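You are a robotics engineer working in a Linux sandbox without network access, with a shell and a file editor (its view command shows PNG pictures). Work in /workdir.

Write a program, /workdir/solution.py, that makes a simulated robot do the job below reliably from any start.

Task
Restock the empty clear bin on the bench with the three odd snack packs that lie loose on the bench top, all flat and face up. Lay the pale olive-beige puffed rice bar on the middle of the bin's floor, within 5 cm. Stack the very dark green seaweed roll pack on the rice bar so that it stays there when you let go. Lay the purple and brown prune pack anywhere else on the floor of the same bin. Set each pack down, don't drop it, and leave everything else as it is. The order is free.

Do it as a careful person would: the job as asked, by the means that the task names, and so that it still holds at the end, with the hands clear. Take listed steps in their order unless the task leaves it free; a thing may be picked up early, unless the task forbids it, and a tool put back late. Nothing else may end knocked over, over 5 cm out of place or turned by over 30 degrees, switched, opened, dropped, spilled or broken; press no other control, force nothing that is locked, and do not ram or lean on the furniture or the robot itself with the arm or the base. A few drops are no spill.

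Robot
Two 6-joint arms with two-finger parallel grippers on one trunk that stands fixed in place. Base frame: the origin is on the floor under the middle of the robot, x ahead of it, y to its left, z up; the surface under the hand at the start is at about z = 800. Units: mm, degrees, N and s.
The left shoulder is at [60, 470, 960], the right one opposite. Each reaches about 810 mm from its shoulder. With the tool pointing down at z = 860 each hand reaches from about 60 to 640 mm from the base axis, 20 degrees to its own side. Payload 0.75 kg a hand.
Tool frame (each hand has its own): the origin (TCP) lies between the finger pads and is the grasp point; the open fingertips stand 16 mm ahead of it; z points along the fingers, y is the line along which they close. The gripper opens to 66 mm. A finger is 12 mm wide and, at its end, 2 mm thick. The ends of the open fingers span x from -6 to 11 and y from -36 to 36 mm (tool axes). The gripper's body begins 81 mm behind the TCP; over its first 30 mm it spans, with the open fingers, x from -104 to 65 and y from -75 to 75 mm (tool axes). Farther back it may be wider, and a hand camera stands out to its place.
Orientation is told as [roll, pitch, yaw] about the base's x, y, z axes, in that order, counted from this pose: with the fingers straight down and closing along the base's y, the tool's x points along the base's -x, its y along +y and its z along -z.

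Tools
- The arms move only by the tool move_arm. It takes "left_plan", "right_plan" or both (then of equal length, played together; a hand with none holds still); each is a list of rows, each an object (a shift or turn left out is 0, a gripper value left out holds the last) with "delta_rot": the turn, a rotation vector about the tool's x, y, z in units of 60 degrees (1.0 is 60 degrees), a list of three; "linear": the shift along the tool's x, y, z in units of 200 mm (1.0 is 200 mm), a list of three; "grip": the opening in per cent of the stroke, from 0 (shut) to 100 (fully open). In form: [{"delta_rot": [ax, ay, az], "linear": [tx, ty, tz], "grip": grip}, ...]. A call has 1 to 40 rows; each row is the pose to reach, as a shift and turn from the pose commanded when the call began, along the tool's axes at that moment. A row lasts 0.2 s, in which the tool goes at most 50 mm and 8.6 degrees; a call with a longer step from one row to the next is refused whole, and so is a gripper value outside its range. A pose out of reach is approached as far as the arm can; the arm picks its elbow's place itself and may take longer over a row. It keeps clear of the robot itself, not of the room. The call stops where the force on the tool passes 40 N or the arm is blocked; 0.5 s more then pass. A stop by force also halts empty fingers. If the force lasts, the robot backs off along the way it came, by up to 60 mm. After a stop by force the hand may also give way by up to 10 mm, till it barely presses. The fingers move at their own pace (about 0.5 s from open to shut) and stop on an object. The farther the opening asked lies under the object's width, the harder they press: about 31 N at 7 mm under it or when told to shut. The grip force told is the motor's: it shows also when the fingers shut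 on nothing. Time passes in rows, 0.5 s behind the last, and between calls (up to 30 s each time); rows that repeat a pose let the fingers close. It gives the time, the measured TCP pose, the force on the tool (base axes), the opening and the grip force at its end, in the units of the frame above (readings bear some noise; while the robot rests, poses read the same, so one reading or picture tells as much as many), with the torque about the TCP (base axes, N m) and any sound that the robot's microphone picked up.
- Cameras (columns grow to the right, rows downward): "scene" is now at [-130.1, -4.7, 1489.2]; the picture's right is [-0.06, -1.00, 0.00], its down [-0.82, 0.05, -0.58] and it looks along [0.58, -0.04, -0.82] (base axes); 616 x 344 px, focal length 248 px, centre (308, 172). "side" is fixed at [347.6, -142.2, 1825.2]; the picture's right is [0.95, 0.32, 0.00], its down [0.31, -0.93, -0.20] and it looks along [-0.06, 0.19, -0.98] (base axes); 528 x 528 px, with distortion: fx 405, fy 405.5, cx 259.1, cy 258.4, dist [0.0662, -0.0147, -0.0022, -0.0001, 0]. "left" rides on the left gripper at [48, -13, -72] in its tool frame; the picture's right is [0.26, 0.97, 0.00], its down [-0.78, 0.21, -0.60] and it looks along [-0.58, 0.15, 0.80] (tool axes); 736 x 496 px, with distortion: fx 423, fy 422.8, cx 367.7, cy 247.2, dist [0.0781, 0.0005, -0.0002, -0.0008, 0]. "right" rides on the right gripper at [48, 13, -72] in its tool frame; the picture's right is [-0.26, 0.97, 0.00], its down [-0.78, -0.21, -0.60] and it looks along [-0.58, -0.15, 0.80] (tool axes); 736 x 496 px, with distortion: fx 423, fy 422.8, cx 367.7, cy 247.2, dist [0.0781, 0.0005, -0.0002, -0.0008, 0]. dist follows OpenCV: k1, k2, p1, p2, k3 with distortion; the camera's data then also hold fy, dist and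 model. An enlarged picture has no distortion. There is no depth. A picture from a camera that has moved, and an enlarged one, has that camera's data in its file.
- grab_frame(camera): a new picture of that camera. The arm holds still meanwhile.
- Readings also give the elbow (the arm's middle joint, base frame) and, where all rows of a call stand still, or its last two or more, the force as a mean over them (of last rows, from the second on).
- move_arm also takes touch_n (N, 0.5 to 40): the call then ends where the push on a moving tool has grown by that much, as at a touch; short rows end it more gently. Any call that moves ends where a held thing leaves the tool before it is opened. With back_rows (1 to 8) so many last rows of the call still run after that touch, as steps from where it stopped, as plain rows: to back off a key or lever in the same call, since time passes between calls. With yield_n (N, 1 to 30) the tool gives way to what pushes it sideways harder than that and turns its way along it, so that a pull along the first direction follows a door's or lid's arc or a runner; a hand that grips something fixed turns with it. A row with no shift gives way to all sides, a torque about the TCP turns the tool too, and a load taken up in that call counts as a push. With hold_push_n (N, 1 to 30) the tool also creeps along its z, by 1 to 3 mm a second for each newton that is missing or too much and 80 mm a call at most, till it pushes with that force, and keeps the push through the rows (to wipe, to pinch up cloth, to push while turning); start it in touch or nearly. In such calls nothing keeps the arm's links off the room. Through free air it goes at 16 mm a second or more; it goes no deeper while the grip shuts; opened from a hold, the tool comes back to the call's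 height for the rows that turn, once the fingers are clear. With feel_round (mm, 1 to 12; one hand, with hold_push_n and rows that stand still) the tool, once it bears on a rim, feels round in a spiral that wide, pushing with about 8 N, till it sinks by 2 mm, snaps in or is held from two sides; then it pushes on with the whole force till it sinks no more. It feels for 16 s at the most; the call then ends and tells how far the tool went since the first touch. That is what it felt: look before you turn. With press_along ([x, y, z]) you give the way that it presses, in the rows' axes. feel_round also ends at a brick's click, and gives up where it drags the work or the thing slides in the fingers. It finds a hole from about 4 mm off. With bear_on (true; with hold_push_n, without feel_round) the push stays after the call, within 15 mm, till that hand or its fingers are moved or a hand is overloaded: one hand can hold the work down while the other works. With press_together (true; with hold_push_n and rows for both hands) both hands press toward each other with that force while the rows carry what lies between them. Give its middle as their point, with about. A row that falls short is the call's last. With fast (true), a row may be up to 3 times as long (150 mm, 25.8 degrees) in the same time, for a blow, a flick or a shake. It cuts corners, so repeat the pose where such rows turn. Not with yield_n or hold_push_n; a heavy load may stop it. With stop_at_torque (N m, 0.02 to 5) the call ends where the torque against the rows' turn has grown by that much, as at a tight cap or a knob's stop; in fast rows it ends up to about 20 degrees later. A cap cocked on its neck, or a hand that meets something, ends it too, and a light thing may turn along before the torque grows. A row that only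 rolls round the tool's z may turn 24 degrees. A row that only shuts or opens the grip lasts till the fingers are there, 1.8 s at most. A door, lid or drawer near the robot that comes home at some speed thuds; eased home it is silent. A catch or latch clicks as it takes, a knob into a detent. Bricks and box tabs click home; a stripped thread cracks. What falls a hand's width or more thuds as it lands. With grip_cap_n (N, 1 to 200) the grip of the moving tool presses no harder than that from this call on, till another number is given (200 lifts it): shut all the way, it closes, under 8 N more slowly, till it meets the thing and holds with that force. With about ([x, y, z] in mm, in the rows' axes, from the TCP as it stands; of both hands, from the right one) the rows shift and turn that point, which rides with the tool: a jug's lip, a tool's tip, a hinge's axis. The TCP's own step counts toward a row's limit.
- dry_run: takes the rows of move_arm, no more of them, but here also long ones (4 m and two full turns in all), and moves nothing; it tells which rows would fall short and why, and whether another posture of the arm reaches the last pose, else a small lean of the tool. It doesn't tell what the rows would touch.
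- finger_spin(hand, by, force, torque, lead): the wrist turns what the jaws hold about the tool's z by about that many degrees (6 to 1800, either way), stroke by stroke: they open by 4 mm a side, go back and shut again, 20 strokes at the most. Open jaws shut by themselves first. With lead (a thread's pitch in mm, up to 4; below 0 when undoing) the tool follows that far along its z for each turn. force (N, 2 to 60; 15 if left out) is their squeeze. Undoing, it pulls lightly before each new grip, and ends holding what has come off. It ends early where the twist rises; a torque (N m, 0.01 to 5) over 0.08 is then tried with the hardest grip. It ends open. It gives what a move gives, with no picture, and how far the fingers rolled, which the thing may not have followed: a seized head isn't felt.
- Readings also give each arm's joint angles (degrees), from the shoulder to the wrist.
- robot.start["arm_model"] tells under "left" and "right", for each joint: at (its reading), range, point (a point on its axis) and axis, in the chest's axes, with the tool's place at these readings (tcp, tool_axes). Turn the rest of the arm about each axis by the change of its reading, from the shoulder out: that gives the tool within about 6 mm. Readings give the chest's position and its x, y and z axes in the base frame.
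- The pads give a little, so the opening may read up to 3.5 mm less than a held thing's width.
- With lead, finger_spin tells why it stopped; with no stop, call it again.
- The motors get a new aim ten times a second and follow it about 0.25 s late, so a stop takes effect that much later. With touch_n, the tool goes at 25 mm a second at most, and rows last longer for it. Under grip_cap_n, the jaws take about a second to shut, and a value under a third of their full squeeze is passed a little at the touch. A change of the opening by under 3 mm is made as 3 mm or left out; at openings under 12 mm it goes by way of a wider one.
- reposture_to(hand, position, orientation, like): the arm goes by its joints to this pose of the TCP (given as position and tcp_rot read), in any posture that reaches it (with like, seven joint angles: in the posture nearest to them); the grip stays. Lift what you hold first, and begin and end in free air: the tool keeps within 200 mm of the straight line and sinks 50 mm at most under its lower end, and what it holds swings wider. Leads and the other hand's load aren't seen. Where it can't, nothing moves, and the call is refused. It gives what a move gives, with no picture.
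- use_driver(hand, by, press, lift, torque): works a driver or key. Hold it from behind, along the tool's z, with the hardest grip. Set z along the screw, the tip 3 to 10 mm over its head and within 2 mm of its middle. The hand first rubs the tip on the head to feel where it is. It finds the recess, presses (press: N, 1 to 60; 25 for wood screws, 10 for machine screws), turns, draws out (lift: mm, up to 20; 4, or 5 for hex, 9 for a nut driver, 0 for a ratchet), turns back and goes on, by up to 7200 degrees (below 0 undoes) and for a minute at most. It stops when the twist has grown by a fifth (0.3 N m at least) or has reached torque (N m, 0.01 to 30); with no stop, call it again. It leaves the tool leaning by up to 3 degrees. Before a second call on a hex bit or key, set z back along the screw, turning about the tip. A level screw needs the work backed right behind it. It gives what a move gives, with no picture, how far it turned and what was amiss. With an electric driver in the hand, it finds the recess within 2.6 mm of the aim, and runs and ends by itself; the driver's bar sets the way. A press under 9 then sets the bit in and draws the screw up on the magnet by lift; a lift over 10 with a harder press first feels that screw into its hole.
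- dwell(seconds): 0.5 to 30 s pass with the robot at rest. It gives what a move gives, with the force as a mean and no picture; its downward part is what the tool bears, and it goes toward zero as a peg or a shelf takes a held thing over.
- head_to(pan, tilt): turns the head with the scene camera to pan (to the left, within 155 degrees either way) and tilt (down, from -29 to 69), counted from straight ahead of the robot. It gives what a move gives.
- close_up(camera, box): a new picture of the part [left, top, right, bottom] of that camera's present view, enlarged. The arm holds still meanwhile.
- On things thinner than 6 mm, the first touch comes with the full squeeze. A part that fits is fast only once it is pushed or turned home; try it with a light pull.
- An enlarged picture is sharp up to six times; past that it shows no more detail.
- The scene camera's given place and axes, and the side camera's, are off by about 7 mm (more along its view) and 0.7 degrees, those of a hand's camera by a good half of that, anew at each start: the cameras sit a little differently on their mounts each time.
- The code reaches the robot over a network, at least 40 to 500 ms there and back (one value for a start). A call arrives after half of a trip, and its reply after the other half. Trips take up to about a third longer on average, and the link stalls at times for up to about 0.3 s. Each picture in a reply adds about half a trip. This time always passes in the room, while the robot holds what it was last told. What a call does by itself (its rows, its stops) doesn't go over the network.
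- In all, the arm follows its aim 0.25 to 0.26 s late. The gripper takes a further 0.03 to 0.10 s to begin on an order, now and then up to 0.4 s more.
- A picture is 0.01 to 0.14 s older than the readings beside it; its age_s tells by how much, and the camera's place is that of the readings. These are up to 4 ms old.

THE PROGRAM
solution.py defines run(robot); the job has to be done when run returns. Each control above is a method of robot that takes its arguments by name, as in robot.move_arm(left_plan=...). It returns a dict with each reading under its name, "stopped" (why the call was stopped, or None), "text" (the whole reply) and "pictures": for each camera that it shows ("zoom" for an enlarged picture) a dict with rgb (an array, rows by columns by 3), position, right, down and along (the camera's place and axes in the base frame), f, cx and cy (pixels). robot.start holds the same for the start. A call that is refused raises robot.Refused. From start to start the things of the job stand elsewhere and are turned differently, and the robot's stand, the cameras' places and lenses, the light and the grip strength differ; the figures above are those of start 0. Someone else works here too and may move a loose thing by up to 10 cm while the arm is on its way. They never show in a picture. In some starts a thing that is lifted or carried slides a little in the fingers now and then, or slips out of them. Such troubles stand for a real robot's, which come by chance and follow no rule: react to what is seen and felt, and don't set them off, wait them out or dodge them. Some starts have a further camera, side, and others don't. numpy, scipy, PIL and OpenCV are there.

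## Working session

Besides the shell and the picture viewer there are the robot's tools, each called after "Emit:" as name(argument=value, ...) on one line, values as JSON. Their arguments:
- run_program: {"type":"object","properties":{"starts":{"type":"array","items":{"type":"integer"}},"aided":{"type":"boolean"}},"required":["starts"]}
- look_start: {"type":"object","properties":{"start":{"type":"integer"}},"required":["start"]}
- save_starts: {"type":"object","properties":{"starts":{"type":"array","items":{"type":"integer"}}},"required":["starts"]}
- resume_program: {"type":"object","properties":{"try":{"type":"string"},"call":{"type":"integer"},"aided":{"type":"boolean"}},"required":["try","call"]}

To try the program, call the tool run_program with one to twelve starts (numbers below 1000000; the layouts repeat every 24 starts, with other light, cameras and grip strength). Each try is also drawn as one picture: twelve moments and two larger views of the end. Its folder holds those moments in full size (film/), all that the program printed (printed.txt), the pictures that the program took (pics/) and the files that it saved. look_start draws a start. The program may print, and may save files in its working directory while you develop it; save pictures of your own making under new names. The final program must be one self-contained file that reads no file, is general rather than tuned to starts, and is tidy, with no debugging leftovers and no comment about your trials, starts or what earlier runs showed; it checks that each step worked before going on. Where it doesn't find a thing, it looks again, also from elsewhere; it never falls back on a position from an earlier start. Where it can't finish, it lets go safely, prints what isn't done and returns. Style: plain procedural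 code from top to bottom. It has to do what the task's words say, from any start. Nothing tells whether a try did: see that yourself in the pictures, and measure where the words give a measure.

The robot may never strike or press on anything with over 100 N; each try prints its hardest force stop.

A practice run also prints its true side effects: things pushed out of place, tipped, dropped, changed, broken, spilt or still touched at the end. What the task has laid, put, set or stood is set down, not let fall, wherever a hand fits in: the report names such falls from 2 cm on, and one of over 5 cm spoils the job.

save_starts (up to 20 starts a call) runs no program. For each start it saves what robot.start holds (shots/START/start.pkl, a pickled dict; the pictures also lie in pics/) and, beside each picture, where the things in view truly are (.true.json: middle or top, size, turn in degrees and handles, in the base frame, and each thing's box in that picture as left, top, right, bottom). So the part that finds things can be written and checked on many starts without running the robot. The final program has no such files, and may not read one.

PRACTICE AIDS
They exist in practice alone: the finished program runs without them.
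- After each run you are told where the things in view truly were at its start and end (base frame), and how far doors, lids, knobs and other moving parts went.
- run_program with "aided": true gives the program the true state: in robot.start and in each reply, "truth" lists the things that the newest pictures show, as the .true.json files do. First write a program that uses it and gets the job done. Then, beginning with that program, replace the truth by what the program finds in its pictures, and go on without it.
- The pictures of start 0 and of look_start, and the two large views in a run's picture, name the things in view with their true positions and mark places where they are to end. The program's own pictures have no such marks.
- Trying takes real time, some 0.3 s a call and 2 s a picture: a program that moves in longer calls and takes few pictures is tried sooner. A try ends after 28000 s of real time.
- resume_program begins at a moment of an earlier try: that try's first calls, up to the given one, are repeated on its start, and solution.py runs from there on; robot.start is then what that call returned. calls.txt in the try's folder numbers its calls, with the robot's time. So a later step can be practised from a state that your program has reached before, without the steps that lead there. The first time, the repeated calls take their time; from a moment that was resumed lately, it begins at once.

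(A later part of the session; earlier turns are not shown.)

```bash
cd /workdir && sed -n 330,680p src.py
```

```text
    u, v = np.meshgrid(np.arange(-30 - margin, 31 + margin), np.arange(-16 - margin // 4, 17 + margin // 4))
    z = pillow(name, np.clip(u / 52, -0.6, 0.6), np.clip(v / 29, -0.55, 0.55))[..., 2]
    flat = sample(cam['light'], project(cam, np.dstack([u, v, z]) @ rot.T + pos))
    return np.tanh((cv2.GaussianBlur(flat, (0, 0), 0.7) - cv2.GaussianBlur(flat, (0, 0), 3)) / 0.1)


def line_maps(cam):
    """How much each pixel looks like a thin dark line on a plain ground, for twelve directions."""
    light = tones(cam, 0.5)[..., 0]
    x, y = np.meshgrid(np.arange(-10, 11), np.arange(-10, 11))
    maps = []
    for angle in np.radians(np.arange(0, 180, 15)):
        along, across = x * np.cos(angle) + y * np.sin(angle), (y * np.cos(angle) - x * np.sin(angle)) / 1.4
        bell = np.exp(-0.5 * (across ** 2 + (along / 4) ** 2))
        kernel = (across ** 2 - (across ** 2 * bell).sum() / bell.sum()) * bell
        maps.append(cv2.filter2D(light, -1, kernel / bell.sum()))
    maps = np.array(maps)
    busy = cv2.GaussianBlur(np.abs(maps).mean(0), (0, 0), 6) + 2 * np.percentile(np.abs(maps), 40) + 1e-5
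    return np.clip(maps / busy / 2, 0, 1)


def match_bin(cam, maps, middle, xs, ys, yaws):
    """For each yaw, the shift from 'middle' at which the bin's wires lie best on lines: (score, x, y, yaw), best first."""
    points, ahead, number = bin_wires()
    share = np.eye(number.max() + 1)[number] / np.bincount(number)
    places = middle + np.array([(x, y, 0) for x in xs for y in ys])
    found = []
    for yaw in yaws:
        world = places[:, None] + points @ turn('z', yaw).T
        pixels = project(cam, world)
        along = project(cam, world + ahead @ turn('z', yaw).T) - pixels
        way = np.int32(np.round(np.degrees(np.arctan2(along[..., 1], along[..., 0])) / 15)) % 12
        column, row = np.int32(np.clip(pixels.round(), 0, np.array(maps.shape[:0:-1]) - 1)).transpose(2, 0, 1)
        score = np.sqrt(maps[way, row, column] @ share + 0.05) @ np.bincount(number) / len(number)
        found.append((score.max(), *places[score.argmax(), :2], yaw))
    return sorted(found, reverse=True)


def label_seen(cam, x, y, yaw):
    """How well the place of the front wall's label card stands out in colour from the bin's floor."""
    card = [[(-160, u, v) for u in range(-30, 31, 6)] for v in range(45, 85, 5)]
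    floor = [[(u, v, 0) for u in range(-140, 141, 10)] for v in range(-90, 91, 10)]
    card, floor = [sample(tones(cam)[..., 2], project(cam, np.array(p) @ turn('z', yaw).T + [x, y, BENCH_Z]))
                   for p in (card, floor)]
    return np.clip(np.abs(card - np.median(floor)) / 0.15, 0, 1).mean()


def search_bin(cam, middle, half, yaws):
    """The best match of the clear bin, either way round, within 'half' of the place 'middle': its score and the bin."""
    maps, near, found = line_maps(cam), np.arange(-8, 8.1, 1.0), []
    wide = ndimage.maximum_filter(maps, (1, 5, 5))
    xs, ys = [np.arange(-h, h + 1, 7) for h in half]
    for flip in (0, 180):
        for _, x, y, yaw in match_bin(cam, wide, np.r_[middle, BENCH_Z], xs, ys, yaws + flip)[:3]:
            for z in BENCH_Z + np.array([-14, 0, 14]):
                start = along_ray(cam, np.array([x, y, BENCH_Z]), z)
                score, *place, turned = match_bin(cam, maps, start, 2 * near, near[::2], yaw + np.arange(-2, 2.1, 0.5))[0]
                place = along_ray(cam, np.r_[place, z], BENCH_Z)[:2]
                found.append((score + 0.2 * label_seen(cam, *place, turned), *place, turned))
    return max(found)[0], np.array(max(found)[1:])


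def clutter_map(job, cam):
    """For several heights, the distance to whatever else may stand that high on the bench.

    A column is taken as filled as far up as the camera sees no bench behind it. The green tray is known to be low,
    and a heap may have clear walls round it."""
    grid = CLUTTER_CORNER + np.moveaxis(np.indices((100, 200, 7)), 0, -1) * CLUTTER_CELL
    pixels = project(cam, grid)
    colours = tones(cam, 1.5)
    colours -= bench_tone(sample(colours, pixels[20:60, 30:170, 0]).reshape(-1, 3))
    busy = np.uint8((np.hypot(colours[..., 1], colours[..., 2]) > 0.11) | (colours[..., 0] < -0.55))
    for name, pack in job['packs'].items():
        busy &= 1 - pack_silhouette(cam, name, pack, 7)
    busy &= 1 - silhouette(cam, from_bin(job, bin_wires()[0]), 2)
    busy = cv2.morphologyEx(busy, cv2.MORPH_CLOSE, np.ones((15, 15)))
    filled = np.cumprod(sample(busy, pixels.reshape(100, -1, 2)).reshape(100, 200, 7) > 0.5, 2) > 0
    job['bench'] = ndimage.distance_transform_edt(~filled[..., 0]) * CLUTTER_CELL[0]
    filled &= (np.cumsum(~filled[..., 0], 0) > 15)[..., None]
    green = ndimage.binary_opening(sample(colours[..., 1], pixels[..., 0, :]) < -0.3, iterations=1)
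    if green.any():
        tray = cv2.fillConvexPoly(np.zeros(green.shape, np.uint8), cv2.convexHull(cv2.findNonZero(np.uint8(green))), 1)
        filled[ndimage.binary_dilation(tray, iterations=4), 2:] = False
    filled[ndimage.binary_dilation(filled[..., 2], iterations=3), :4] = True
    filled[-1] = True
    return np.dstack([ndimage.distance_transform_edt(~f) - ndimage.distance_transform_edt(f)
                      for f in np.moveaxis(filled, 2, 0)]) * CLUTTER_CELL[0]


def clutter_cells(job, points):
    cells = np.int32(np.floor((points - CLUTTER_CORNER) / CLUTTER_CELL + [0.5, 0.5, 0]))
    return tuple(np.moveaxis(np.clip(cells, 0, np.array(job['clutter'].shape) - 1), -1, 0))


# Planning

def pull_in(hand, places, axes, extra=0):
    """The nearest places at the same height that the tool reaches."""
    wrist = places - WRIST * axes[:, 2] - SHOULDER[hand]
    out = np.linalg.norm(wrist[..., :2], axis=-1, keepdims=True)
    limit = np.sqrt(np.maximum((REACH + extra) ** 2 - wrist[..., 2:] ** 2, 200.0 ** 2))
    return places + wrist * [1, 1, 0] * (np.clip(out, 160, limit) / out - 1)


def within_reach(hand, places, axes):
    """Whether the arm gets there with its wrist joints well inside their ranges and clear of the trunk."""
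    wrist = places - WRIST * axes[:, 2] - SHOULDER[hand]
    out, span = np.linalg.norm(wrist[:, :2], axis=1), np.linalg.norm(wrist, axis=1)
    slope = np.arctan2(wrist[:, 2], out) - np.arccos(np.minimum((span ** 2 + 300 ** 2 - 306 ** 2) / (600 * span), 1))
    forearm = np.c_[wrist[:, :2] * (np.cos(slope) / out)[:, None], np.sin(slope)]
    hinge = np.cross(forearm, axes[:, 2])
    bend = np.degrees(np.arccos(np.clip(forearm @ axes[:, 2], -1, 1)))
    twist = np.degrees(np.arccos(hinge @ axes[:, 1] / (np.linalg.norm(hinge, axis=1) + 1e-9)))
    yaw = np.degrees(np.arctan2(-axes[0, 1], axes[1, 1]))
    return ((span <= REACH) & (out > 180) & (wrist[:, 0] > 80) & (bend > 25) & (bend < 118) & (twist < 155)
            & (np.abs(wrap(yaw - bearing(hand, places))) < 150) & (places[:, 0] > 207 + 33 * abs(axes[0, 1])))


def grasp_offset(name, lean):
    """From a lying pack's middle to the TCP, for a tool yaw of zero."""
    angle = np.radians(lean)
    back = 16 + (TIP_GAP + 5 * abs(np.sin(angle)) - PACK_SIZE[name][2] / 2) / np.cos(angle)
    return np.array([2 - back * np.sin(angle), 0, back * np.cos(angle)])


def grasp_pose(hand, name, pack, lean, turned, ahead=0):
    """The hand's pose at a pack, turned from its long axis and shifted along the tool's own heading."""
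    yaw = pack[3] + turned
    return unwound(hand, np.r_[pack[:3] + turn('z', yaw) @ (grasp_offset(name, lean) + [ahead, 0, 0]), 0, lean, yaw])


def room(job, hand, places, axes, way, others, load=()):
    """The room that the hand and its load have at these TCP places, and on the way there from the direction 'way'."""
    result = np.full(len(places), -99.0)
    ok = within_reach(hand, places, axes)
    if ok.any():
        shape = np.float32([*(job['hull'][hand] @ axes.T), *load])
        inside = in_bin(job, places[ok])
        gaps = []
        for back in (90, 45, 0):
            points = np.float32(pull_in(hand, places[ok] + back * way, axes))[:, None] + shape[shape[:, 2] < 160 - back]
            gaps.append(gap_to_box(points, job['bin'], BIN_HALF, wall_top, np.where(inside, -1, 1)[:, None]) - 2)
            if not inside.all():
                gaps.append(job['clutter'][clutter_cells(job, points)].min(-1) * 0.7 + 4)
        result[ok] = np.min(gaps + [gap_to_pack(points, pack) + 6 for pack in others], axis=0)
    return result


def risk(gap):
    return np.exp(-np.maximum(gap, -40) / 8)


def other_packs(job, name):
    """The packs that are in the way of this one; what lies under it is not."""
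    own = job['packs'].get(name)
    return [pack for other, pack in job['packs'].items() if other != name and (own is None or pack[2] > own[2] - 8)]


def pose_risk(job, hand, name, pose):
    axes = tool_axes(pose)
    return risk(room(job, hand, pose[None, :3], axes, -axes[:, 2], other_packs(job, name))[0] + 5)


def pick_options(job, name, pack):
    """The ways to take a pack, as (risk, hand, lean, turn). A way that has missed counts as riskier."""
    options = [(pose_risk(job, hand, name, grasp_pose(hand, name, pack, lean, turned)) + 0.0008 * abs(lean - 5)
                + 0.03 * job['misses'].count((name, hand, lean, turned)), hand, lean, turned)
               for hand, lean, turned in itertools.product(SHOULDER, LEANS, (0, 180))]
    return sorted(option for option in options if option[0] < 100)


def lay_options(job, name, picks, spots, others):
    """For each tool yaw (TURNS from the bin's) and spot: the least risk of taking the pack and laying it there, and how."""
    least = np.full((len(TURNS), len(spots)), 1e3)
    how = np.zeros(least.shape + (2,), int)
    for hand, lean in itertools.product({pick[1] for pick in picks}, LEANS):
        cost, k = min((pick[0] + 0.0002 * (pick[2] - lean) ** 2 + 0.001 * max(abs(pick[2] - lean) - 20, 0) ** 2, k)
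                      for k, pick in enumerate(picks) if pick[1] == hand)
        for j, yaw in enumerate(job['bin'][2] + TURNS):
            offset = turn('z', yaw) @ grasp_offset(name, lean)
            axes, load = tool_axes([0, 0, 0, 0, lean, yaw]), pack_rim(np.r_[-offset, yaw])
            total = cost + risk(room(job, hand, spots + offset, axes, UP, others, load))
            how[j, total < least[j]] = k, lean
            least[j] = np.minimum(least[j], total)
    return least, how


def floor_spots(job, name, half):
    grid = [(x, y, 0) for x in range(-half[0], half[0] + 1, 12) for y in range(-half[1], half[1] + 1, 12)]
    return from_bin(job, grid) + UP * (FLOOR_Z - BENCH_Z + PACK_SIZE[name][2] / 2)


def crossing_cost(yaws, yaw):
    return 0.04 * np.sin(np.radians(yaws - yaw)) ** 2


def later_risk(job, spots):
    """For each yaw and spot of the rice bar, the risk that is left for stacking on it and for the prune pack."""
    total, yaws = np.zeros((len(TURNS), len(spots))), job['bin'][2] + TURNS
    picks = {name: [(min(pick[0], 0.2), *pick[1:]) for pick in pick_options(job, name, job['packs'][name])]
             for name in ('seaweed', 'prune') if name in job['packs']}
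    if picks.get('seaweed'):
        least = lay_options(job, 'seaweed', picks['seaweed'], spots + STACK_RISE * UP, [])[0]
        total += [(least + crossing_cost(yaws, yaw)[:, None]).min(0) for yaw in yaws]
    if picks.get('prune'):
        free = floor_spots(job, 'prune', (120, 72))
        least = lay_options(job, 'prune', picks['prune'], free, [])[0]
        j, k = np.nonzero(least < least.min() + 1)
        shape = [*pack_rim(np.zeros(4)), (0, 38, 0), (0, -38, 0)]
        points = np.float32([shape @ turn('z', yaw).T for yaw in yaws])[j] + np.float32(free[k])[:, None]
        total += [[(least[j, k] + risk(gap_to_pack(points, np.r_[spot, yaw]) + 6)).min() for spot in spots] for yaw in yaws]
    return total


def plan_lay(job, name, goal, picks):
    """The safest way to get a pack to its goal ('middle', 'stack' or 'aside'): its pick, spot, lean and yaw, or None."""
    if not picks or (goal == 'stack' and 'rice' not in job['packs']):
        return None
    others, yaws = [pack for other, pack in job['packs'].items() if other != name], job['bin'][2] + TURNS
    if goal == 'middle':
        spots = floor_spots(job, name, (24, 24))
        spots = spots[np.linalg.norm(bin_local(job, spots), axis=1) < 28]
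        extra = later_risk(job, spots) + 0.0001 * (bin_local(job, spots) ** 2).sum(1)
    elif goal == 'stack':
        rice = job['packs']['rice']
        spots, others = rice[None, :3] + STACK_RISE * UP, [pack for pack in others if pack is not rice]
        extra = crossing_cost(yaws, rice[3])[:, None]
    else:
        spots, extra = floor_spots(job, name, (120, 72)), 0
    least, how = lay_options(job, name, picks, spots, others)
    j, k = np.unravel_index((least + extra).argmin(), least.shape)
    yaw = yaws[j]
    if goal == 'stack' and abs(wrap(2 * (rice[3] - yaw))) < 16:
        yaw += wrap(2 * (rice[3] - yaw)) / 2
    note(job, 'plan', name, goal, 'risk', least[j, k].round(2), (least + extra).min().round(2), np.round(picks[how[j, k, 0]][0], 2), picks[how[j, k, 0]][1:], bin_local(job, spots[k]).round(), how[j, k, 1], TURNS[j])
    return {'pick': picks[how[j, k, 0]], 'spot': spots[k], 'lean': how[j, k, 1], 'yaw': yaw} if least[j, k] < 2 else None


def plan_push(job, name):
    """The safest way to slide a pack to where the hand fits round it: (risk, hand, lean, turn, start, end), or None."""
    pack, options = job['packs'][name], []
    for heading, distance in itertools.product((0, 90, 180, 270), (40, 65)):
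        after = pack + np.r_[turn('z', pack[3] + heading)[:, 0] * distance, 0, 0]
        inside = in_bin(job, pack)
        gaps = [gap_to_box(pack_rim(after), job['bin'], BIN_HALF, np.inf, -1 if inside else 1)]
        gaps += [gap_between(after, other) for other in other_packs(job, name)]
        picks = pick_options(job, name, after)
        if not picks or min(gaps) < 8 or not (inside or job['bench'][clutter_cells(job, after[:3])[:2]] > 35):
            continue
        behind = PACK_HALF[heading % 180 // 90] + 16
        for hand, lean, sign in itertools.product(SHOULDER, LEANS, (1, -1)):
            turned, start, end = heading + 90 - 90 * sign, -sign * behind, sign * (distance - behind + 10)
            cost = sum(pose_risk(job, hand, name, grasp_pose(hand, name, pack, lean, turned, ahead)) for ahead in (start, end))
            cost += picks[0][0] + 0.001 * abs(lean) + 0.0003 * distance + (0.05 if heading % 180 == 0 else 0)
            cost += 0.15 * job['misses'].count((name, hand, turned))
            options.append((cost, hand, lean, turned, start, end))
    return min(options, default=None)


# Moving

def slant(job, hand, place):
    """The turn from the direction in which the arm reads its tool to the one that it truly has, as far as it is known."""
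    return Rotation.from_rotvec(turn('z', bearing(hand, place)) @ job['slant'][hand], degrees=True)


def read_pose(job, hand):
    place, angles = job['read'][hand + '_position'], job['read'][hand + '_tcp_rot']
    true = slant(job, hand, place) * Rotation.from_euler('xyz', angles, degrees=True)
    back, roll, yaw = true.as_euler('yxz', degrees=True)
    return unwound(hand, np.array([*place, roll, -back, yaw]))


def move(job, hand, goals, step=40, opening=None):
    """Moves through these poses, kept within reach, by 'step' mm a row at most. False if stopped on the way."""
    poses, last = [job['aim'][hand]], job['aim'][hand]
    for goal in np.array(goals, float):
        count = max(np.linalg.norm(goal[:3] - last[:3]) / step, np.abs(goal[3:] - last[3:]).sum() / 7, 1)
        for pose in np.linspace(last, goal, int(np.ceil(count)) + 1)[1:]:
            pose = np.r_[pull_in(hand, pose[:3], tool_axes(pose), 8), pose[3:]]
            poses += list(np.linspace(poses[-1], pose, int(np.linalg.norm(pose[:3] - poses[-1][:3]) / 48) + 2)[1:])
        last = goal
    for first in range(0, len(poses) - 1, 40):
        part = poses[first:first + 41]
        axes = [slant(job, hand, pose).as_matrix().T @ tool_axes(pose) for pose in part]
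        rows = [{'linear': list((pose[:3] - part[0][:3]) @ axes[0] / 200),
                 'delta_rot': list(Rotation.from_matrix(axes[0].T @ turned).as_rotvec(degrees=True) / 60),
                 **({} if opening is None else {'grip': 100 * opening / OPEN})} for pose, turned in zip(part, axes)]
        try:
            job['read'] = job['robot'].move_arm(**{hand + '_plan': rows[1:]})
        except job['robot'].Refused as refusal:
            print(f'A move of the {hand} arm was refused: {refusal}')
            return False
        job['aim'][hand] = part[-1]
        if job['read']['stopped'] or 'out of reach' in job['read']['text']:
            job['aim'][hand] = read_pose(job, hand)
            note(job, 'STOP', hand, job['read']['stopped'] or job['read']['text'][:300], job['aim'][hand].round(), job['read'][hand + '_ft_force'])
            return False
    return True


def settle(job, hand, goal, within=1.0, tries=5, step=12):
    """Leads the soft arm until its readings agree with the goal. False if it was stopped."""
    for _ in range(tries):
        error = goal - read_pose(job, hand)
        error[5] = wrap(error[5])
        note(job, 'settle', within, error.round(1), job['read'][hand + '_ft_force'], file='trace.txt')
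        if np.linalg.norm(error[:2]) < within and abs(error[2]) < 1.5 * within and np.abs(error[3:]).max() < 2 * within:
            break
        if not move(job, hand, [job['aim'][hand] + error], step):
            return False
    return True


def rest(job):
    job['read'] = job['robot'].dwell(seconds=0.5)


def set_opening(job, hand, opening):
    for _ in range(3):
        if abs(job['read'][hand + '_grip_width'] - opening) > 2.5:
            move(job, hand, [job['aim'][hand]], opening=opening)
            rest(job)


def rise(job, hand):
    """Straight up to the height for travelling, slowly at first."""
    for _ in range(3):
        aim = job['aim'][hand]
        if aim[2] >= TRAVEL_Z - 1 or (move(job, hand, [raised(aim, min(aim[2] + 35, TRAVEL_Z))], 12)
                                      and move(job, hand, [raised(aim, TRAVEL_Z)], 30)):
            return True
    return False


def travel(job, hand, pose):
    """Over all things to the place above a pose."""
    return rise(job, hand) and move(job, hand, [raised(pose, max(pose[2], TRAVEL_Z))])


def park(job, hand):
    for _ in range(2):
        if np.abs(job['aim'][hand] - PARK[hand]).max() > 1 and rise(job, hand):
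            aim = job['aim'][hand]
            move(job, hand, [raised(aim, max(aim[2], TRAVEL_Z + 40)), PARK[hand]])


# Looking

def zoom(job, place, focal):
    """An enlarged picture of the scene camera round a place, with this focal length."""
```

```bash
cd /workdir && sed -n 680,1100p src.py; cat dev.py; cat ed.py; cat build.py
```

```text
    """An enlarged picture of the scene camera round a place, with this focal length."""
    cam = job['scene']
    size = np.array(cam['rgb'].shape[1::-1])
    half = size / 2 * min(cam['f'] / focal, 1)
    middle = np.clip(project(cam, place) + 0.5, half, size - half)
    return job['robot'].close_up(camera='scene', box=[*(middle - half), *(middle + half)])['pictures']['zoom']


def aim_head(job, pan):
    job['read'] = job['robot'].head_to(pan=pan, tilt=54)
    job['scene'] = job['robot'].grab_frame(camera='scene')['pictures']['scene']


def hand_view(job, hand):
    """A picture of the hand's camera with its place in the tool frame, and the pixels that the fingers leave free.

    The camera's true seat is found from the open fingers, the only thing that is dark in all its pictures."""
    rest(job)
    rgb = job['robot'].grab_frame(camera=hand)['pictures'][hand]['rgb']
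    opening = job['read'][hand + '_grip_width']
    if opening > OPEN - 1:
        given, straight = job['given'][hand], (np.eye(3), np.zeros(3))
        given['rgb'] = np.maximum(given['rgb'], rgb)
        light = tones(given)[..., 0]
        (rot, pos), fit, _ = fit_outline(given, light < np.percentile(light, 20) + 0.7, np.ones_like(light),
                                         *finger_outline(), straight, straight, [5, 5, 5, 0.3, 0.3, 0.3], 50)
        if fit >= job['eye'][hand].get('fit', 0) - 0.02:
            job['eye'][hand] = dict(moved_camera(given, rot.T, -pos @ rot), fit=fit)
    cam = dict(job['eye'][hand], rgb=rgb, light=tones({'rgb': rgb}, 1.5)[..., 0])
    usable = np.ones(rgb.shape[:2], np.uint8)
    for side in (1, -1):
        c = finger_corners(opening, side)
        usable &= 1 - silhouette(cam, [*c, c[1] + (c[0] - c[1]) * 1.7, c[3] + (c[4] - c[3]) * 2.1], 3)
    return cam, usable


def learn_slant(job, hand, face):
    """A pack on the bench lies level, so the direction in which its face seems to point tells the arm's error."""
    before = read_pose(job, hand)
    error = np.degrees(np.cross(face, UP)) @ turn('z', bearing(hand, before))
    job['slant'][hand] = np.clip(job['slant'][hand] + 0.5 * np.clip(error, -5, 5), -6, 6)
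    job['aim'][hand] = job['aim'][hand] + wrap(read_pose(job, hand) - before)
    note(job, 'slant', hand, error.round(1), job['slant'][hand].round(1))


def look_close(job, hand, name, pack, radius, yaws=(-10, -5, 0, 5, 10), least=0.22):
    """Where the hand's camera sees a pack that should be near the given place, by this arm's own readings, or None."""
    cam, usable = hand_view(job, hand)
    here, level = read_pose(job, hand), job['packs'].get(name, pack)[2]
    cam = moved_camera(cam, tool_axes(here), here[:3])
    score, rough = search_pack(cam, usable, name, pack[:3], (radius, radius), pack[3] + np.array(yaws))
    tilt = 4 + pack[4] / 2
    (rot, pos), fit, shown = fit_pack(cam, usable, name, (turn('z', rough[3]), rough[:3]), [15, 15, 8, tilt, tilt, 10])
    note(job, 'close', name, f'{score:.2f} {fit:.2f} {shown:.2f}', (as_pack(rot, pos) - pack).round(1), pic=(cam, name, (rot, pos)))
    if score < least or fit < 0.45 or shown < 0.4:
        return None
    if fit > 0.85 and shown > 0.68 and level < BENCH_Z + 15 and not in_bin(job, pack):
        learn_slant(job, hand, rot[:, 2])
    return as_pack(rot, along_ray(cam, pos, np.clip(pos[2], level - 4, level + 4)))


def moves_along(job, hand, name, cam):
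    """Whether what the picture shows between the fingers stays the same when the hand goes up a little."""
    aim, (rot, pos, _) = job['aim'][hand], job['grip']
    move(job, hand, [raised(aim, aim[2] + 40)], 20)
    before, after = [face_pattern(view, name, rot, pos)[4:-4] for view in (cam, hand_view(job, hand)[0])]
    move(job, hand, [aim], 20)
    same = cv2.matchTemplate(after, before[1:-1, 1:-1], cv2.TM_CCOEFF_NORMED).max()
    note(job, 'along', same.round(2), before.std().round(2), after.std().round(2))
    return same > 0.6


def look_held(job, hand, name):
    """Where the gripped pack's middle is now, in the tool frame, or None if it is no longer between the fingers.

    It presses too lightly to be felt, so it is followed by the pattern that it showed when it was gripped."""
    cam, _ = hand_view(job, hand)
    rot, pos, pattern = job['grip']
    found = []
    for down, pitch in itertools.product(range(-2, 19, 2), range(-20, 21, 5)):
        turned, moved = turn('y', pitch) @ rot, pos + [0, 0, down]
        match = cv2.matchTemplate(face_pattern(cam, name, turned, moved, 20), pattern, cv2.TM_CCOEFF_NORMED)
        _, same, _, (column, row) = cv2.minMaxLoc(match)
        found.append((same - 0.008 * abs(down - 2) - 0.003 * abs(pitch), *(moved + turned @ [column - 20, row - 5, 0])))
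    same, *place = max(found)
    note(job, 'held', name, f'{same:.2f}', (place - pos).round(), job['read'][hand + '_finger_force'], pic=(cam, name, (rot, np.array(place))), truth=name, hand=hand, held=(rot, np.array(place)))
    return np.array(place) if same > 0.42 else pos if moves_along(job, hand, name, cam) else None


def see_bin(job, near=None):
    """The bin as the scene camera shows it, near a known place or anywhere on the bench, or None."""
    if near is None:
        cam = zoom(job, (410, 20, 850), 520)
        score, found = search_bin(cam, (415, 20), (126, 238), np.arange(-90, 90, 3))
    else:
        cam = zoom(job, np.r_[near[:2], 850], 560)
        score, found = search_bin(cam, near[:2], (105, 105), near[2] + np.arange(-15, 16, 3))
    note(job, 'bin', round(score, 2), found.round(1), pic=(cam, 'bin', (turn('z', found[2]), np.r_[found[:2], BENCH_Z])), truth='bin')
    return found if score > 0.75 else None


def find_bin(job):
    """Finds the bin, or follows it with all that lies in it. False if it isn't seen."""
    found = see_bin(job, job['bin']) if 'bin' in job else None
    if found is None:
        found = see_bin(job)
    if found is None:
        return False
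    for pack in job['packs'].values():
        if in_bin(job, pack) and np.linalg.norm(found[:2] - job['bin'][:2]) > 8:
            pack[:2] = found[:2] + turn('z', found[2])[:2, :2] @ bin_local(job, pack)
            pack[3] += found[2] - job['bin'][2]
    job['bin'] = found
    return True


def scene_usable(job, cam, hiding):
    usable = 1 - silhouette(cam, from_bin(job, [(-162, y, z) for y in (-40, 40) for z in (33, 92)]))
    for name, pack in hiding.items():
        usable &= 1 - pack_silhouette(cam, name, pack, 1)
    return usable


def measure_pack(job, name, rough, hiding):
    """A pack as an enlarged picture of the scene camera shows it near a rough place, or None."""
    cam = zoom(job, rough[:3], 1300)
    usable = scene_usable(job, cam, hiding)
    level = (FLOOR_Z if in_bin(job, rough) else BENCH_Z) + PACK_SIZE[name][2] / 2
    score, rough = search_pack(cam, usable, name, along_ray(cam, rough[:3], level), (18, 18), range(0, 360, 6))
    pose, fit, shown = fit_pack(cam, usable, name, (turn('z', rough[3]), rough[:3]), [15, 15, 12, 6, 6, 10])
    pack = as_pack(pose[0], along_ray(cam, pose[1], level))
    note(job, 'scene', name, f'{score:.2f} {fit:.2f} {shown:.2f} dz {pose[1][2] - level:.0f}', pack.round(1), pic=(cam, name, pose), truth=name)
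    return pack if score > 0.3 and fit > 0.6 and shown > 0.45 else None


def find_pack(job, wide, name, hiding):
    usable = scene_usable(job, wide, hiding)
    for _ in range(3):
        score, rough = search_pack(wide, usable, name, np.array([420, 0, BENCH_Z + 13]), (222, 522), range(0, 360, 8))
        if score < 0.22:
            break
        pack = measure_pack(job, name, rough, hiding)
        if pack is not None:
            return pack
        usable &= 1 - pack_silhouette(wide, name, rough)
    return None


def look_around(job, name):
    """Seeks a pack with the hands' cameras from above the bench. The pack, or None."""
    for hand, side in (('left', 1), ('right', -1)):
        pack = None
        for x, y in ((290, 360), (330, 130), (190, 150)):
            if pack is None and travel(job, hand, unwound(hand, np.array([x, side * y, 1060, 0, -10, 0]))):
                guess = np.array([x + 80, side * y, BENCH_Z + 13, 0, 0])
                pack = look_close(job, hand, name, guess, 170, np.arange(0, 360, 8), 0.35)
        park(job, hand)
        if pack is not None:
            return pack - job['drift'][hand]
    return None


def survey(job, doubt):
    """Looks over the bench with the hands out of the way; the more doubt, the more views. False if the bin isn't seen."""
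    for hand in PARK:
        park(job, hand)
    aim_head(job, (0, 18, -18)[doubt % 3])
    if not find_bin(job):
        return False
    wide, found = zoom(job, (410, 0, BENCH_Z), 430), {}
    for name in ('seaweed', 'prune', 'rice'):
        pack = find_pack(job, wide, name, found)
        if pack is not None:
            found[name] = pack
    for name, known in job['packs'].items():
        if name not in found and any(gap_between(pack, known) < -10 for pack in found.values()):
            found[name] = known
    for name, under in (('seaweed', 'rice'), ('prune', 'rice'), ('seaweed', 'prune')):
        if name in found and under in found and gap_between(found[name], found[under]) < -10:
            top = along_ray(wide, found[name][:3], found[under][2] + 19)
            borne = gap_to_box(top[None], found[under][[0, 1, 3]], PACK_HALF, np.inf) < -5
            found[name][:3] = top if borne else (top + found[name][:3]) / 2
    for name in PACK_SIZE:
        pack = look_around(job, name) if name not in found and doubt > 1 else None
        if pack is not None:
            found[name] = pack
    job['packs'] = found
    job['clutter'] = clutter_map(job, wide)
    note(job, 'packs', {k: v.round() for k, v in found.items()}, clutter=wide)
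    return True


# Handling

def as_read(job, hand, pack):
    """A pack or spot of the scene camera, as this arm's readings would have it."""
    return pack + job['drift'][hand]


def close_in(job, hand, name, lean, turned, stops):
    """Comes down on a pack, steering by the hand's camera. The pack by the arm's readings, or None.

    Each stop lies so far back along the fingers and so far up; one that isn't back is reached from straight above."""
    seen = job['packs'][name]
    pack = as_read(job, hand, seen)
    for done, (back, up) in enumerate(stops):
        goal = backed(grasp_pose(hand, name, pack + [0, 0, up, 0, 0], lean, turned), back)
        if not (done and back) and not (travel(job, hand, goal) and move(job, hand, [goal], 25)):
            return None
        if done and not settle(job, hand, goal, 3 if back > 45 else 1.5):
            return None
        pack = look_close(job, hand, name, pack, 18 if done else 36)
        if pack is None:
            return None
    drift = np.r_[pack[:3] - seen[:3], wrap(pack[3] - seen[3]), 0]
    note(job, 'drift', hand, drift.round(1))
    if np.linalg.norm(drift[:2] - job['drift'][hand][:2]) > 40:
        return None
    job['drift'][hand] = drift
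    return pack


def push(job, name, hand, lean, turned, start, end):
    """Slides a pack sideways with both fingertips."""
    pack = close_in(job, hand, name, lean, turned, ((95, 0), (55, 0)))
    if pack is not None:
        first, last = [grasp_pose(hand, name, pack, lean, turned, ahead) for ahead in (start, end)]
        set_opening(job, hand, 40)
        if settle(job, hand, backed(first, 35), 2) and settle(job, hand, first, 2, 2, 5):
            move(job, hand, [job['aim'][hand] + last - first], 8)
            move(job, hand, [job['aim'][hand] + (first - last) * 12 / abs(end - start)])
        rise(job, hand)
        set_opening(job, hand, OPEN)


def pick(job, name, hand, lean, turned):
    """Takes a pack across its width and lifts it. Where it sits in the tool frame, or None."""
    pack = close_in(job, hand, name, lean, turned, ((95, 0), (50, 0), (23, 0)))
    if pack is None:
        return None
    goal = grasp_pose(hand, name, pack, lean, turned)
    if not (settle(job, hand, backed(goal, 23), 1.2) and settle(job, hand, goal, 1.5, 2, 4)):
        return None
    here = read_pose(job, hand)
    note(job, 'at grasp', (here - goal).round(1), job['read'][hand + '_ft_force'])
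    job['set down'].discard(name)
    set_opening(job, hand, HOLD[name])
    note(job, 'shut', job['read'][hand + '_grip_width'], job['read'][hand + '_finger_force'], (read_pose(job, hand) - here).round(1))
    rot, pos = tool_axes(here).T @ turn('z', pack[3]), tool_axes(here).T @ (pack[:3] - here[:3])
    job['grip'] = rot, pos, face_pattern(hand_view(job, hand)[0], name, rot, pos)
    rise(job, hand)
    return look_held(job, hand, name)


def lay_pose(job, hand, name, plan, held):
    """The hand's pose that sets the held pack on its spot, with the fingertips still clear of what is under it."""
    *spot, yaw, _ = as_read(job, hand, np.r_[plan['spot'], plan['yaw'], 0])
    pose = np.r_[spot - tool_axes([0, 0, 0, 0, plan['lean'], yaw]) @ held - 2 * UP, 0, plan['lean'], yaw]
    return unwound(hand, raised(pose, max(pose[2], spot[2] + grasp_offset(name, plan['lean'])[2] + 4)))


def still_there(job, goal):
    """Whether the bin, and the rice bar to be stacked on, are seen where they were."""
    found = see_bin(job, job['bin'])
    if found is None or np.linalg.norm(found[:2] - job['bin'][:2]) > 14:
        return False
    if goal != 'stack':
        return True
    rice = measure_pack(job, 'rice', job['packs']['rice'], {})
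    return rice is not None and np.linalg.norm(rice[:2] - job['packs']['rice'][:2]) < 14


def lower(job, hand, name, plan, held):
    """Brings the held pack down to its spot. True once it is down or lost, False if the hand was stopped high above."""
    pose = lay_pose(job, hand, name, plan, held)
    if not (travel(job, hand, pose) and move(job, hand, [raised(pose, pose[2] + 40)], 20)):
        return False
    held = look_held(job, hand, name)
    if held is None:
        rise(job, hand)
        return True
    pose = lay_pose(job, hand, name, plan, held)
    if settle(job, hand, raised(pose, pose[2] + 14), 1.5):
        settle(job, hand, pose, 1.5, 2, 3)
    note(job, 'down', (read_pose(job, hand) - pose).round(1), job['read'][hand + '_ft_force'], truth=name)
    if read_pose(job, hand)[2] > pose[2] + 14:
        return False
    job['set down'].add(name)
    return True


def lay(job, name, goal, plan, held):
    """Carries the held pack to its goal, till it is down or lost. If the way stays barred, it goes back where it lay."""
    origin, (_, hand, lean, turned) = job['packs'][name], plan['pick']
    for looked_again in range(3):
        travel(job, hand, lay_pose(job, hand, name, plan, held))
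        held = look_held(job, hand, name)
        if held is None or ((looked_again or still_there(job, goal)) and lower(job, hand, name, plan, held)):
            return
        survey(job, 0)
        plan = plan_lay(job, name, goal, [plan['pick']])
        if plan is None:
            break
    for _ in range(3):
        if lower(job, hand, name, {'spot': origin[:3], 'lean': lean, 'yaw': origin[3] + turned}, held):
            return


def transfer(job, name, goal):
    """One try at bringing a pack to its goal; where the hand doesn't fit round it, it is only slid clear.

    False if there is no safe way to do either."""
    plan = plan_lay(job, name, goal, pick_options(job, name, job['packs'][name]))
    if plan is None or plan['pick'][0] > 0.15:
        slide = plan_push(job, name)
        note(job, 'push', slide)
        if slide and slide[0] < (1.5 if plan is None else plan['pick'][0] + 0.1):
            push(job, name, *slide[1:])
            job['misses'].append((name, slide[1], slide[3]))
            return True
    if plan is None:
        return False
    hand, rice = plan['pick'][1], job['packs'].get('rice')
    # An arm's error changes with its posture, so it first sees the rice bar from where it is going to stack on it.
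    sighted = (goal == 'stack' and gap_between(job['packs'][name], rice) > 0
               and close_in(job, hand, 'rice', plan['lean'], plan['yaw'] - rice[3], ((80, 70), (0, 42))) is not None)
    drift = job['drift'][hand]
    held = pick(job, name, *plan['pick'][1:])
    if sighted:
        job['drift'][hand] = drift
    if held is None:
        job['misses'].append((name, *plan['pick'][1:]))
    else:
        lay(job, name, goal, plan, held)
    set_opening(job, hand, OPEN)
    rise(job, hand)
    return True


def amiss(job):
    """What is still to be done, in order, as (pack, goal)."""
    packs, todo = job['packs'], []
    lies = {name: name in packs and name in job['set down'] and in_bin(job, packs[name]) and packs[name][4] < 20
            for name in PACK_SIZE}
    stacked = (lies['seaweed'] and lies['rice'] and
               np.linalg.norm(((packs['seaweed'] - packs['rice'])[:3] @ turn('z', packs['rice'][3]))[:2] / (32, 20)) < 1)
    if not (lies['rice'] and np.linalg.norm(bin_local(job, packs['rice'])) < (47 if stacked else 40)):
        todo.append(('rice', 'middle'))
    if not (lies['prune'] and packs['prune'][2] < FLOOR_Z + 15):
        todo.append(('prune', 'aside'))
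    if not stacked:
        todo.append(('seaweed', 'stack'))
    return todo


def next_steps(job, todo):
    """The steps that can be taken now, the best first. What lies on the rice bar or in its place goes aside first."""
    packs = job['packs']
    steps = [step for step in todo if step[0] in packs]
    if ('rice', 'middle') not in todo:
        return steps
    steps = [step for step in steps if step[1] != 'stack']
    spots = [np.r_[job['bin'][:2], 0, job['bin'][2]], *([packs['rice']] if 'rice' in packs else [])]
    return [(name, 'aside') for name in ('seaweed', 'prune')
            if name in packs and min(gap_between(packs[name], spot) for spot in spots) < 0] + steps


def run(robot):
    job = {'robot': robot, 'read': robot.start, 'packs': {}, 'misses': [], 'set down': set(),
           'aim': {}, 'given': {}, 'eye': {}, 'hull': {}, 'drift': {}, 'slant': dict.fromkeys(SHOULDER, np.zeros(3))}
    for hand in SHOULDER:
        pose = job['aim'][hand] = read_pose(job, hand)
        job['given'][hand] = moved_camera(robot.start['pictures'][hand], tool_axes(pose).T, -pose[:3] @ tool_axes(pose))
        job['eye'][hand], job['hull'][hand], job['drift'][hand] = dict(job['given'][hand]), hand_hull(hand), np.zeros(5)

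    todo, doubt = amiss(job), 0
    for rounds_left in range(MAX_ROUNDS, -1, -1):
        seen = survey(job, doubt)
        todo = amiss(job) if seen else todo
        note(job, 'TODO', todo)
        if not todo or not rounds_left or doubt > 3:
            break
        look_again = not seen or (len(job['packs']) < 3 and doubt < 2)
        acted = not look_again and any(transfer(job, *step) for step in next_steps(job, todo))
        doubt = 0 if acted else doubt + 1

    for name, goal in todo:
        print(f'Not done: the {name} pack is not seen lying {GOAL_WORDS[goal]}.')
    if not todo:
        print('Done: the three packs lie in the bin as asked.')


np.set_printoptions(suppress=True, linewidth=200, precision=2)
_n = [0]
def true_of(reply):
    th = {}
    for t in reply.get('truth', []):
        if t['name'] == 'egg yolk cake bin' and 'top' in t: th['bin'] = (t['top'][0], t['top'][1], t.get('yaw', 0) + 90)
        for k in ('rice', 'seaweed', 'prune'):
            if k in t['name']: th[k] = tuple(int(v) for v in (*t['centre'], *([t['yaw']] if 'yaw' in t else [])))
    return th
def note(job, *words, pic=None, truth=None, clutter=None, hand=None, held=None, file='notes.txt'):
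    tail = ''
    if truth and 'truth' in job['read']: tail = 'T' + str(true_of(job['read']).get(truth))
    if held is not None and 'truth' in job['read'] and truth in true_of(job['read']):
        here = read_pose(job, hand); tail += ' inhand ' + str((tool_axes(here).T @ (np.array(true_of(job['read'])[truth][:3]) - here[:3])).round()) + ' est ' + str(held[1].round())
    if pic:
        cam, name, pose = pic
        im = (255 * (cam['rgb'][..., ::-1] / 255.) ** 0.7).astype(np.uint8)
        pts = bin_wires()[0] if name == 'bin' else pack_outline(name, 5 if words[0] == 'held' else 0)[0][:, 0]
        for u in project(cam, pts @ pose[0].T + pose[1]): cv2.circle(im, np.int32(np.clip(u, -1e4, 1e4).round()), 1 if name == 'bin' else 2, (0, 0, 255), -1)
        _n[0] += 1; tail += f' #{_n[0]}'
        cv2.putText(im, f'{_n[0]} {words[0]}', (5, im.shape[0] - 8), 0, 0.9, (0, 255, 255), 2)
        cv2.imwrite(f'n{_n[0]:03d}.jpg', im)
    if clutter:
        _n[0] += 1; tail += f' #{_n[0]}'
        im = clutter['rgb'][..., ::-1].copy(); H = (job['clutter'] < 0).sum(2)
        for i, j in zip(*np.nonzero(H)):
            if i % 2 == 0 and j % 2 == 0: cv2.circle(im, np.int32(project(clutter, CLUTTER_CORNER + CLUTTER_CELL * [i, j, 0]).round()), 1, (255 - 36 * int(H[i, j]), 0, 36 * int(H[i, j])), -1)
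        cv2.imwrite(f'n{_n[0]:03d}.jpg', im)
    line = ' '.join(map(str, (round(job['read']['t']), *words, tail))).replace('array', '').replace('np.float64', '').replace('np.int64', '')
    open(file, 'a').write(' '.join(line.split()) + '\n')
s=open('src.py').read()
def rep(a,b,new):
    global s
    i=s.index(a); j=s.index(b,i) if b else len(s)
    s=s[:i]+new+s[j:]
def sub(a,b):
    global s
    assert s.count(a)==1,(a,s.count(a))
    s=s.replace(a,b)
def save(): open('src.py','w').write(s)
import sys,re
out=''
for f in sys.argv[1:]:
    s=open(f).read(); s=re.sub(r'^from (vis|plan|act) import \*\n','',s,flags=re.M); out+=s+'\n'
open('solution.py','w').write(out)
```

```bash
cd /workdir && ls; ls tries 2>/dev/null | tail -30; grep -h STOP */018_start39/notes.txt 2>/dev/null | head -5
```

```text
act.py
build.py
data.py
dev.py
ed.py
ends.py
exp_force.py
feas.py
geo.py
gp.py
log_tail.py
mont.py
mot.py
my
pics
plan.py
runs
shots
solution.py
src.py
src_v1.py
src_v2.py
src_v3.py
src_v4.py
start0
summ.py
t1.py
t10.py
t11.py
t2.py
t20.py
t21.py
t22.py
t23.py
t3.py
t30.py
t31.py
t32.py
t4.py
t5.py
t6.py
t7.py
t8.py
t9.py
tab.py
test1.py
test2.py
vis.py
103 STOP left stopped in row 3 (left hand): the held thing left the tool; the commanded pose is now the measured one [455. 183. 828. -2. 19. -92.] [-2.8, 1.3, -0.5]
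253 STOP right t: 253.2 left_position: [298.9, 468.2, 1071.7] left_tcp_rot: [2.9, -1.4, -0.1] left_ft_force: [0.2, -0.6, -0.3] left_ft_torque: [0.0, -0.03, -0.02] left_grip_width: 65.9 left_finger_force: 0.0 left_joint angles: [2.8, -23.5, 0.0, 111.2, -2.9, 91.1, 2.6] left_elbow: [-5.0, 473.0, 1259.1] right_positi [436. -16. 975. -0. 10. 64.] [-5.0, -6.8, 0.5]
258 STOP right t: 257.7 left_position: [298.9, 468.2, 1071.7] left_tcp_rot: [2.9, -1.4, -0.1] left_ft_force: [1.3, 0.5, -0.5] left_ft_torque: [-0.01, 0.0, -0.04] left_grip_width: 65.9 left_finger_force: 0.0 left_joint angles: [2.8, -23.5, 0.0, 111.2, -2.9, 91.1, 2.6] left_elbow: [-5.0, 473.0, 1259.1] right_positio [433. -14. 971. -0. 10. 67.] [-2.9, -5.1, 2.0]
260 STOP right t: 260.5 left_position: [298.8, 468.2, 1071.8] left_tcp_rot: [2.9, -1.4, -0.1] left_ft_force: [0.8, -0.2, -0.4] left_ft_torque: [0.02, 0.02, -0.02] left_grip_width: 65.9 left_finger_force: 0.0 left_joint angles: [2.8, -23.6, 0.0, 111.2, -2.9, 91.1, 2.6] left_elbow: [-5.0, 473.0, 1259.1] right_positi [426. -21. 980. 0. 8. 67.] [8.8, 9.8, -2.1]
262 STOP right t: 261.5 left_position: [298.8, 468.2, 1071.8] left_tcp_rot: [2.9, -1.4, -0.1] left_ft_force: [0.2, -0.6, -0.4] left_ft_torque: [0.01, -0.02, -0.01] left_grip_width: 65.9 left_finger_force: 0.1 left_joint angles: [2.8, -23.6, 0.0, 111.2, -2.9, 91.1, 2.6] left_elbow: [-5.0, 473.0, 1259.1] right_posit [ 419. -30. 1004. 0. 7. 67.] [0.5, 0.8, -6.4]
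```

```bash
cd /workdir && cat summ.py; cat ends.py; cat my/probe.py
```

```text
import sys,re,glob
for d in sorted(glob.glob(f'runs/{sys.argv[1]}_start*'), key=lambda p:int(p.split('start')[1])):
    try: L=open(d+'/notes.txt').read().splitlines()
    except: print(d,'no notes'); continue
    plans=[l for l in L if ' plan ' in l]
    held=sorted(l.split()[3]+l.split()[2][0] for l in L if l.split()[1]=='held')
    close=[(float(l.split()[3]),float(l.split()[4])) for l in L if l.split()[1]=='close']
    bins=[float(l.split()[2]) for l in L if l.split()[1]=='bin']
    slide=max([sum(float(v)**2 for v in re.search(r'\[(.*?)\]',l).group(1).split())**.5 for l in L if l.split()[1]=='held' and float(l.split()[3])>0.42]+[0])
    print(d[5:].replace('_start','.'), 't',L[-1].split()[0],'R',sum(' TODO' in l for l in L),' '.join(l.split()[2][0]+l.split()[5] for l in plans),
      'push',sum(l.split()[1]=='push' and 'None' not in l for l in L),'stop',sum(' STOP' in l for l in L),'bin',min(bins),'close',min(c[0] for c in close) if close else None,min(c[1] for c in close) if close else None,
      'held',*held[:2],'along',*[l.split()[2] for l in L if l.split()[1]=='along'],'slide',round(slide), open(d+'/printed.txt').read()[:8].replace('\n','|'))
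import glob, re, sys, numpy as np
def nums(s): return [float(x) for x in re.findall(r'-?\d+\.?\d*', s)]
for run in sorted(glob.glob(f'runs/{sys.argv[1]}_*'), key=lambda r: (r[:8], int(r.split('start')[1]))):
    L = open(run + '/notes.txt').read().splitlines(); T = {}; E = {}; B = None; rows = []
    for l in L:
        w = l.split()
        if w[1] == 'bin':
            B = nums(l[l.index('['):l.index(']')]); TB = nums(l[l.index('T('):l.index(')')]) if 'T(' in l else None
        if w[1] == 'scene' and 'T(' in l: T[w[2]] = nums(l[l.index('T('):l.rindex(')')])
        if w[1] == 'packs':
            E = {k: nums(v) for k, v in re.findall(r"'(\w+)': \(\[(.*?)\]", l)}
            if len(E) == 3 and E['seaweed'][2] > 820:
                a = np.radians(E['rice'][3]); R = np.array([[np.cos(a), -np.sin(a)], [np.sin(a), np.cos(a)]])
                s = f"{run[5:8]}.{run[14:]} t{w[0]} est {((np.array(E['seaweed'][:2]) - E['rice'][:2]) @ R).round()} tilt {E['seaweed'][4]:.0f} dyaw {(E['seaweed'][3]-E['rice'][3]+90)%180-90:.0f} mid {np.hypot(E['rice'][0]-B[0], E['rice'][1]-B[1]):.0f}"
                if TB and 'rice' in T: s += f" | true {((np.array(T['seaweed'][:2]) - T['rice'][:2]) @ R).round()} z {T['seaweed'][2]:.0f} mid {np.hypot(T['rice'][0]-TB[0], T['rice'][1]-TB[1]):.0f}"
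                print(s)

def run(robot):
    job = {'robot': robot, 'read': robot.start, 'aim': {}, 'slant': dict.fromkeys(SHOULDER, np.zeros(3))}
    hand = HAND
    job['aim'][hand] = base = read_pose(job, hand)
    def show(tag):
        r = job['read']; print(tag, r['t'], r[hand + '_position'], r[hand + '_ft_force'], r['stopped'], [l for l in r['text'].splitlines() if not re.match(r'(t|left_|right_|chest|head|right joints|left joints)', l)])
    show('start')
    for kind, n in (('hold', 1), ('hold', 3), ('touch', 3), ('touch', 6)):
        settle(job, hand, backed(base, 23), 1.2); settle(job, hand, backed(base, 3), 1.5, 1, 4); show('above')
        if kind == 'hold':
            job['read'] = robot.move_arm(**{hand + '_plan': [{}] * 8}, hold_push_n=n)
        else:
            job['read'] = robot.move_arm(**{hand + '_plan': [{'linear': [0, 0, 1.5 * k / 200]} for k in range(1, 13)]}, touch_n=n)
        show(f'{kind} {n}'); rest(job); show('rest'); job['aim'][hand] = read_pose(job, hand)
    set_opening(job, hand, 35); show('shut'); print(job['read'][hand + '_finger_force'])
    move(job, hand, [raised(base, base[2] + 35)], 12); move(job, hand, [raised(base, base[2] + 150)], 30); rest(job)
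    print(true_of(robot.grab_frame(camera=hand)), job['read'][hand + '_finger_force'])
import re
HAND = 'right'
```

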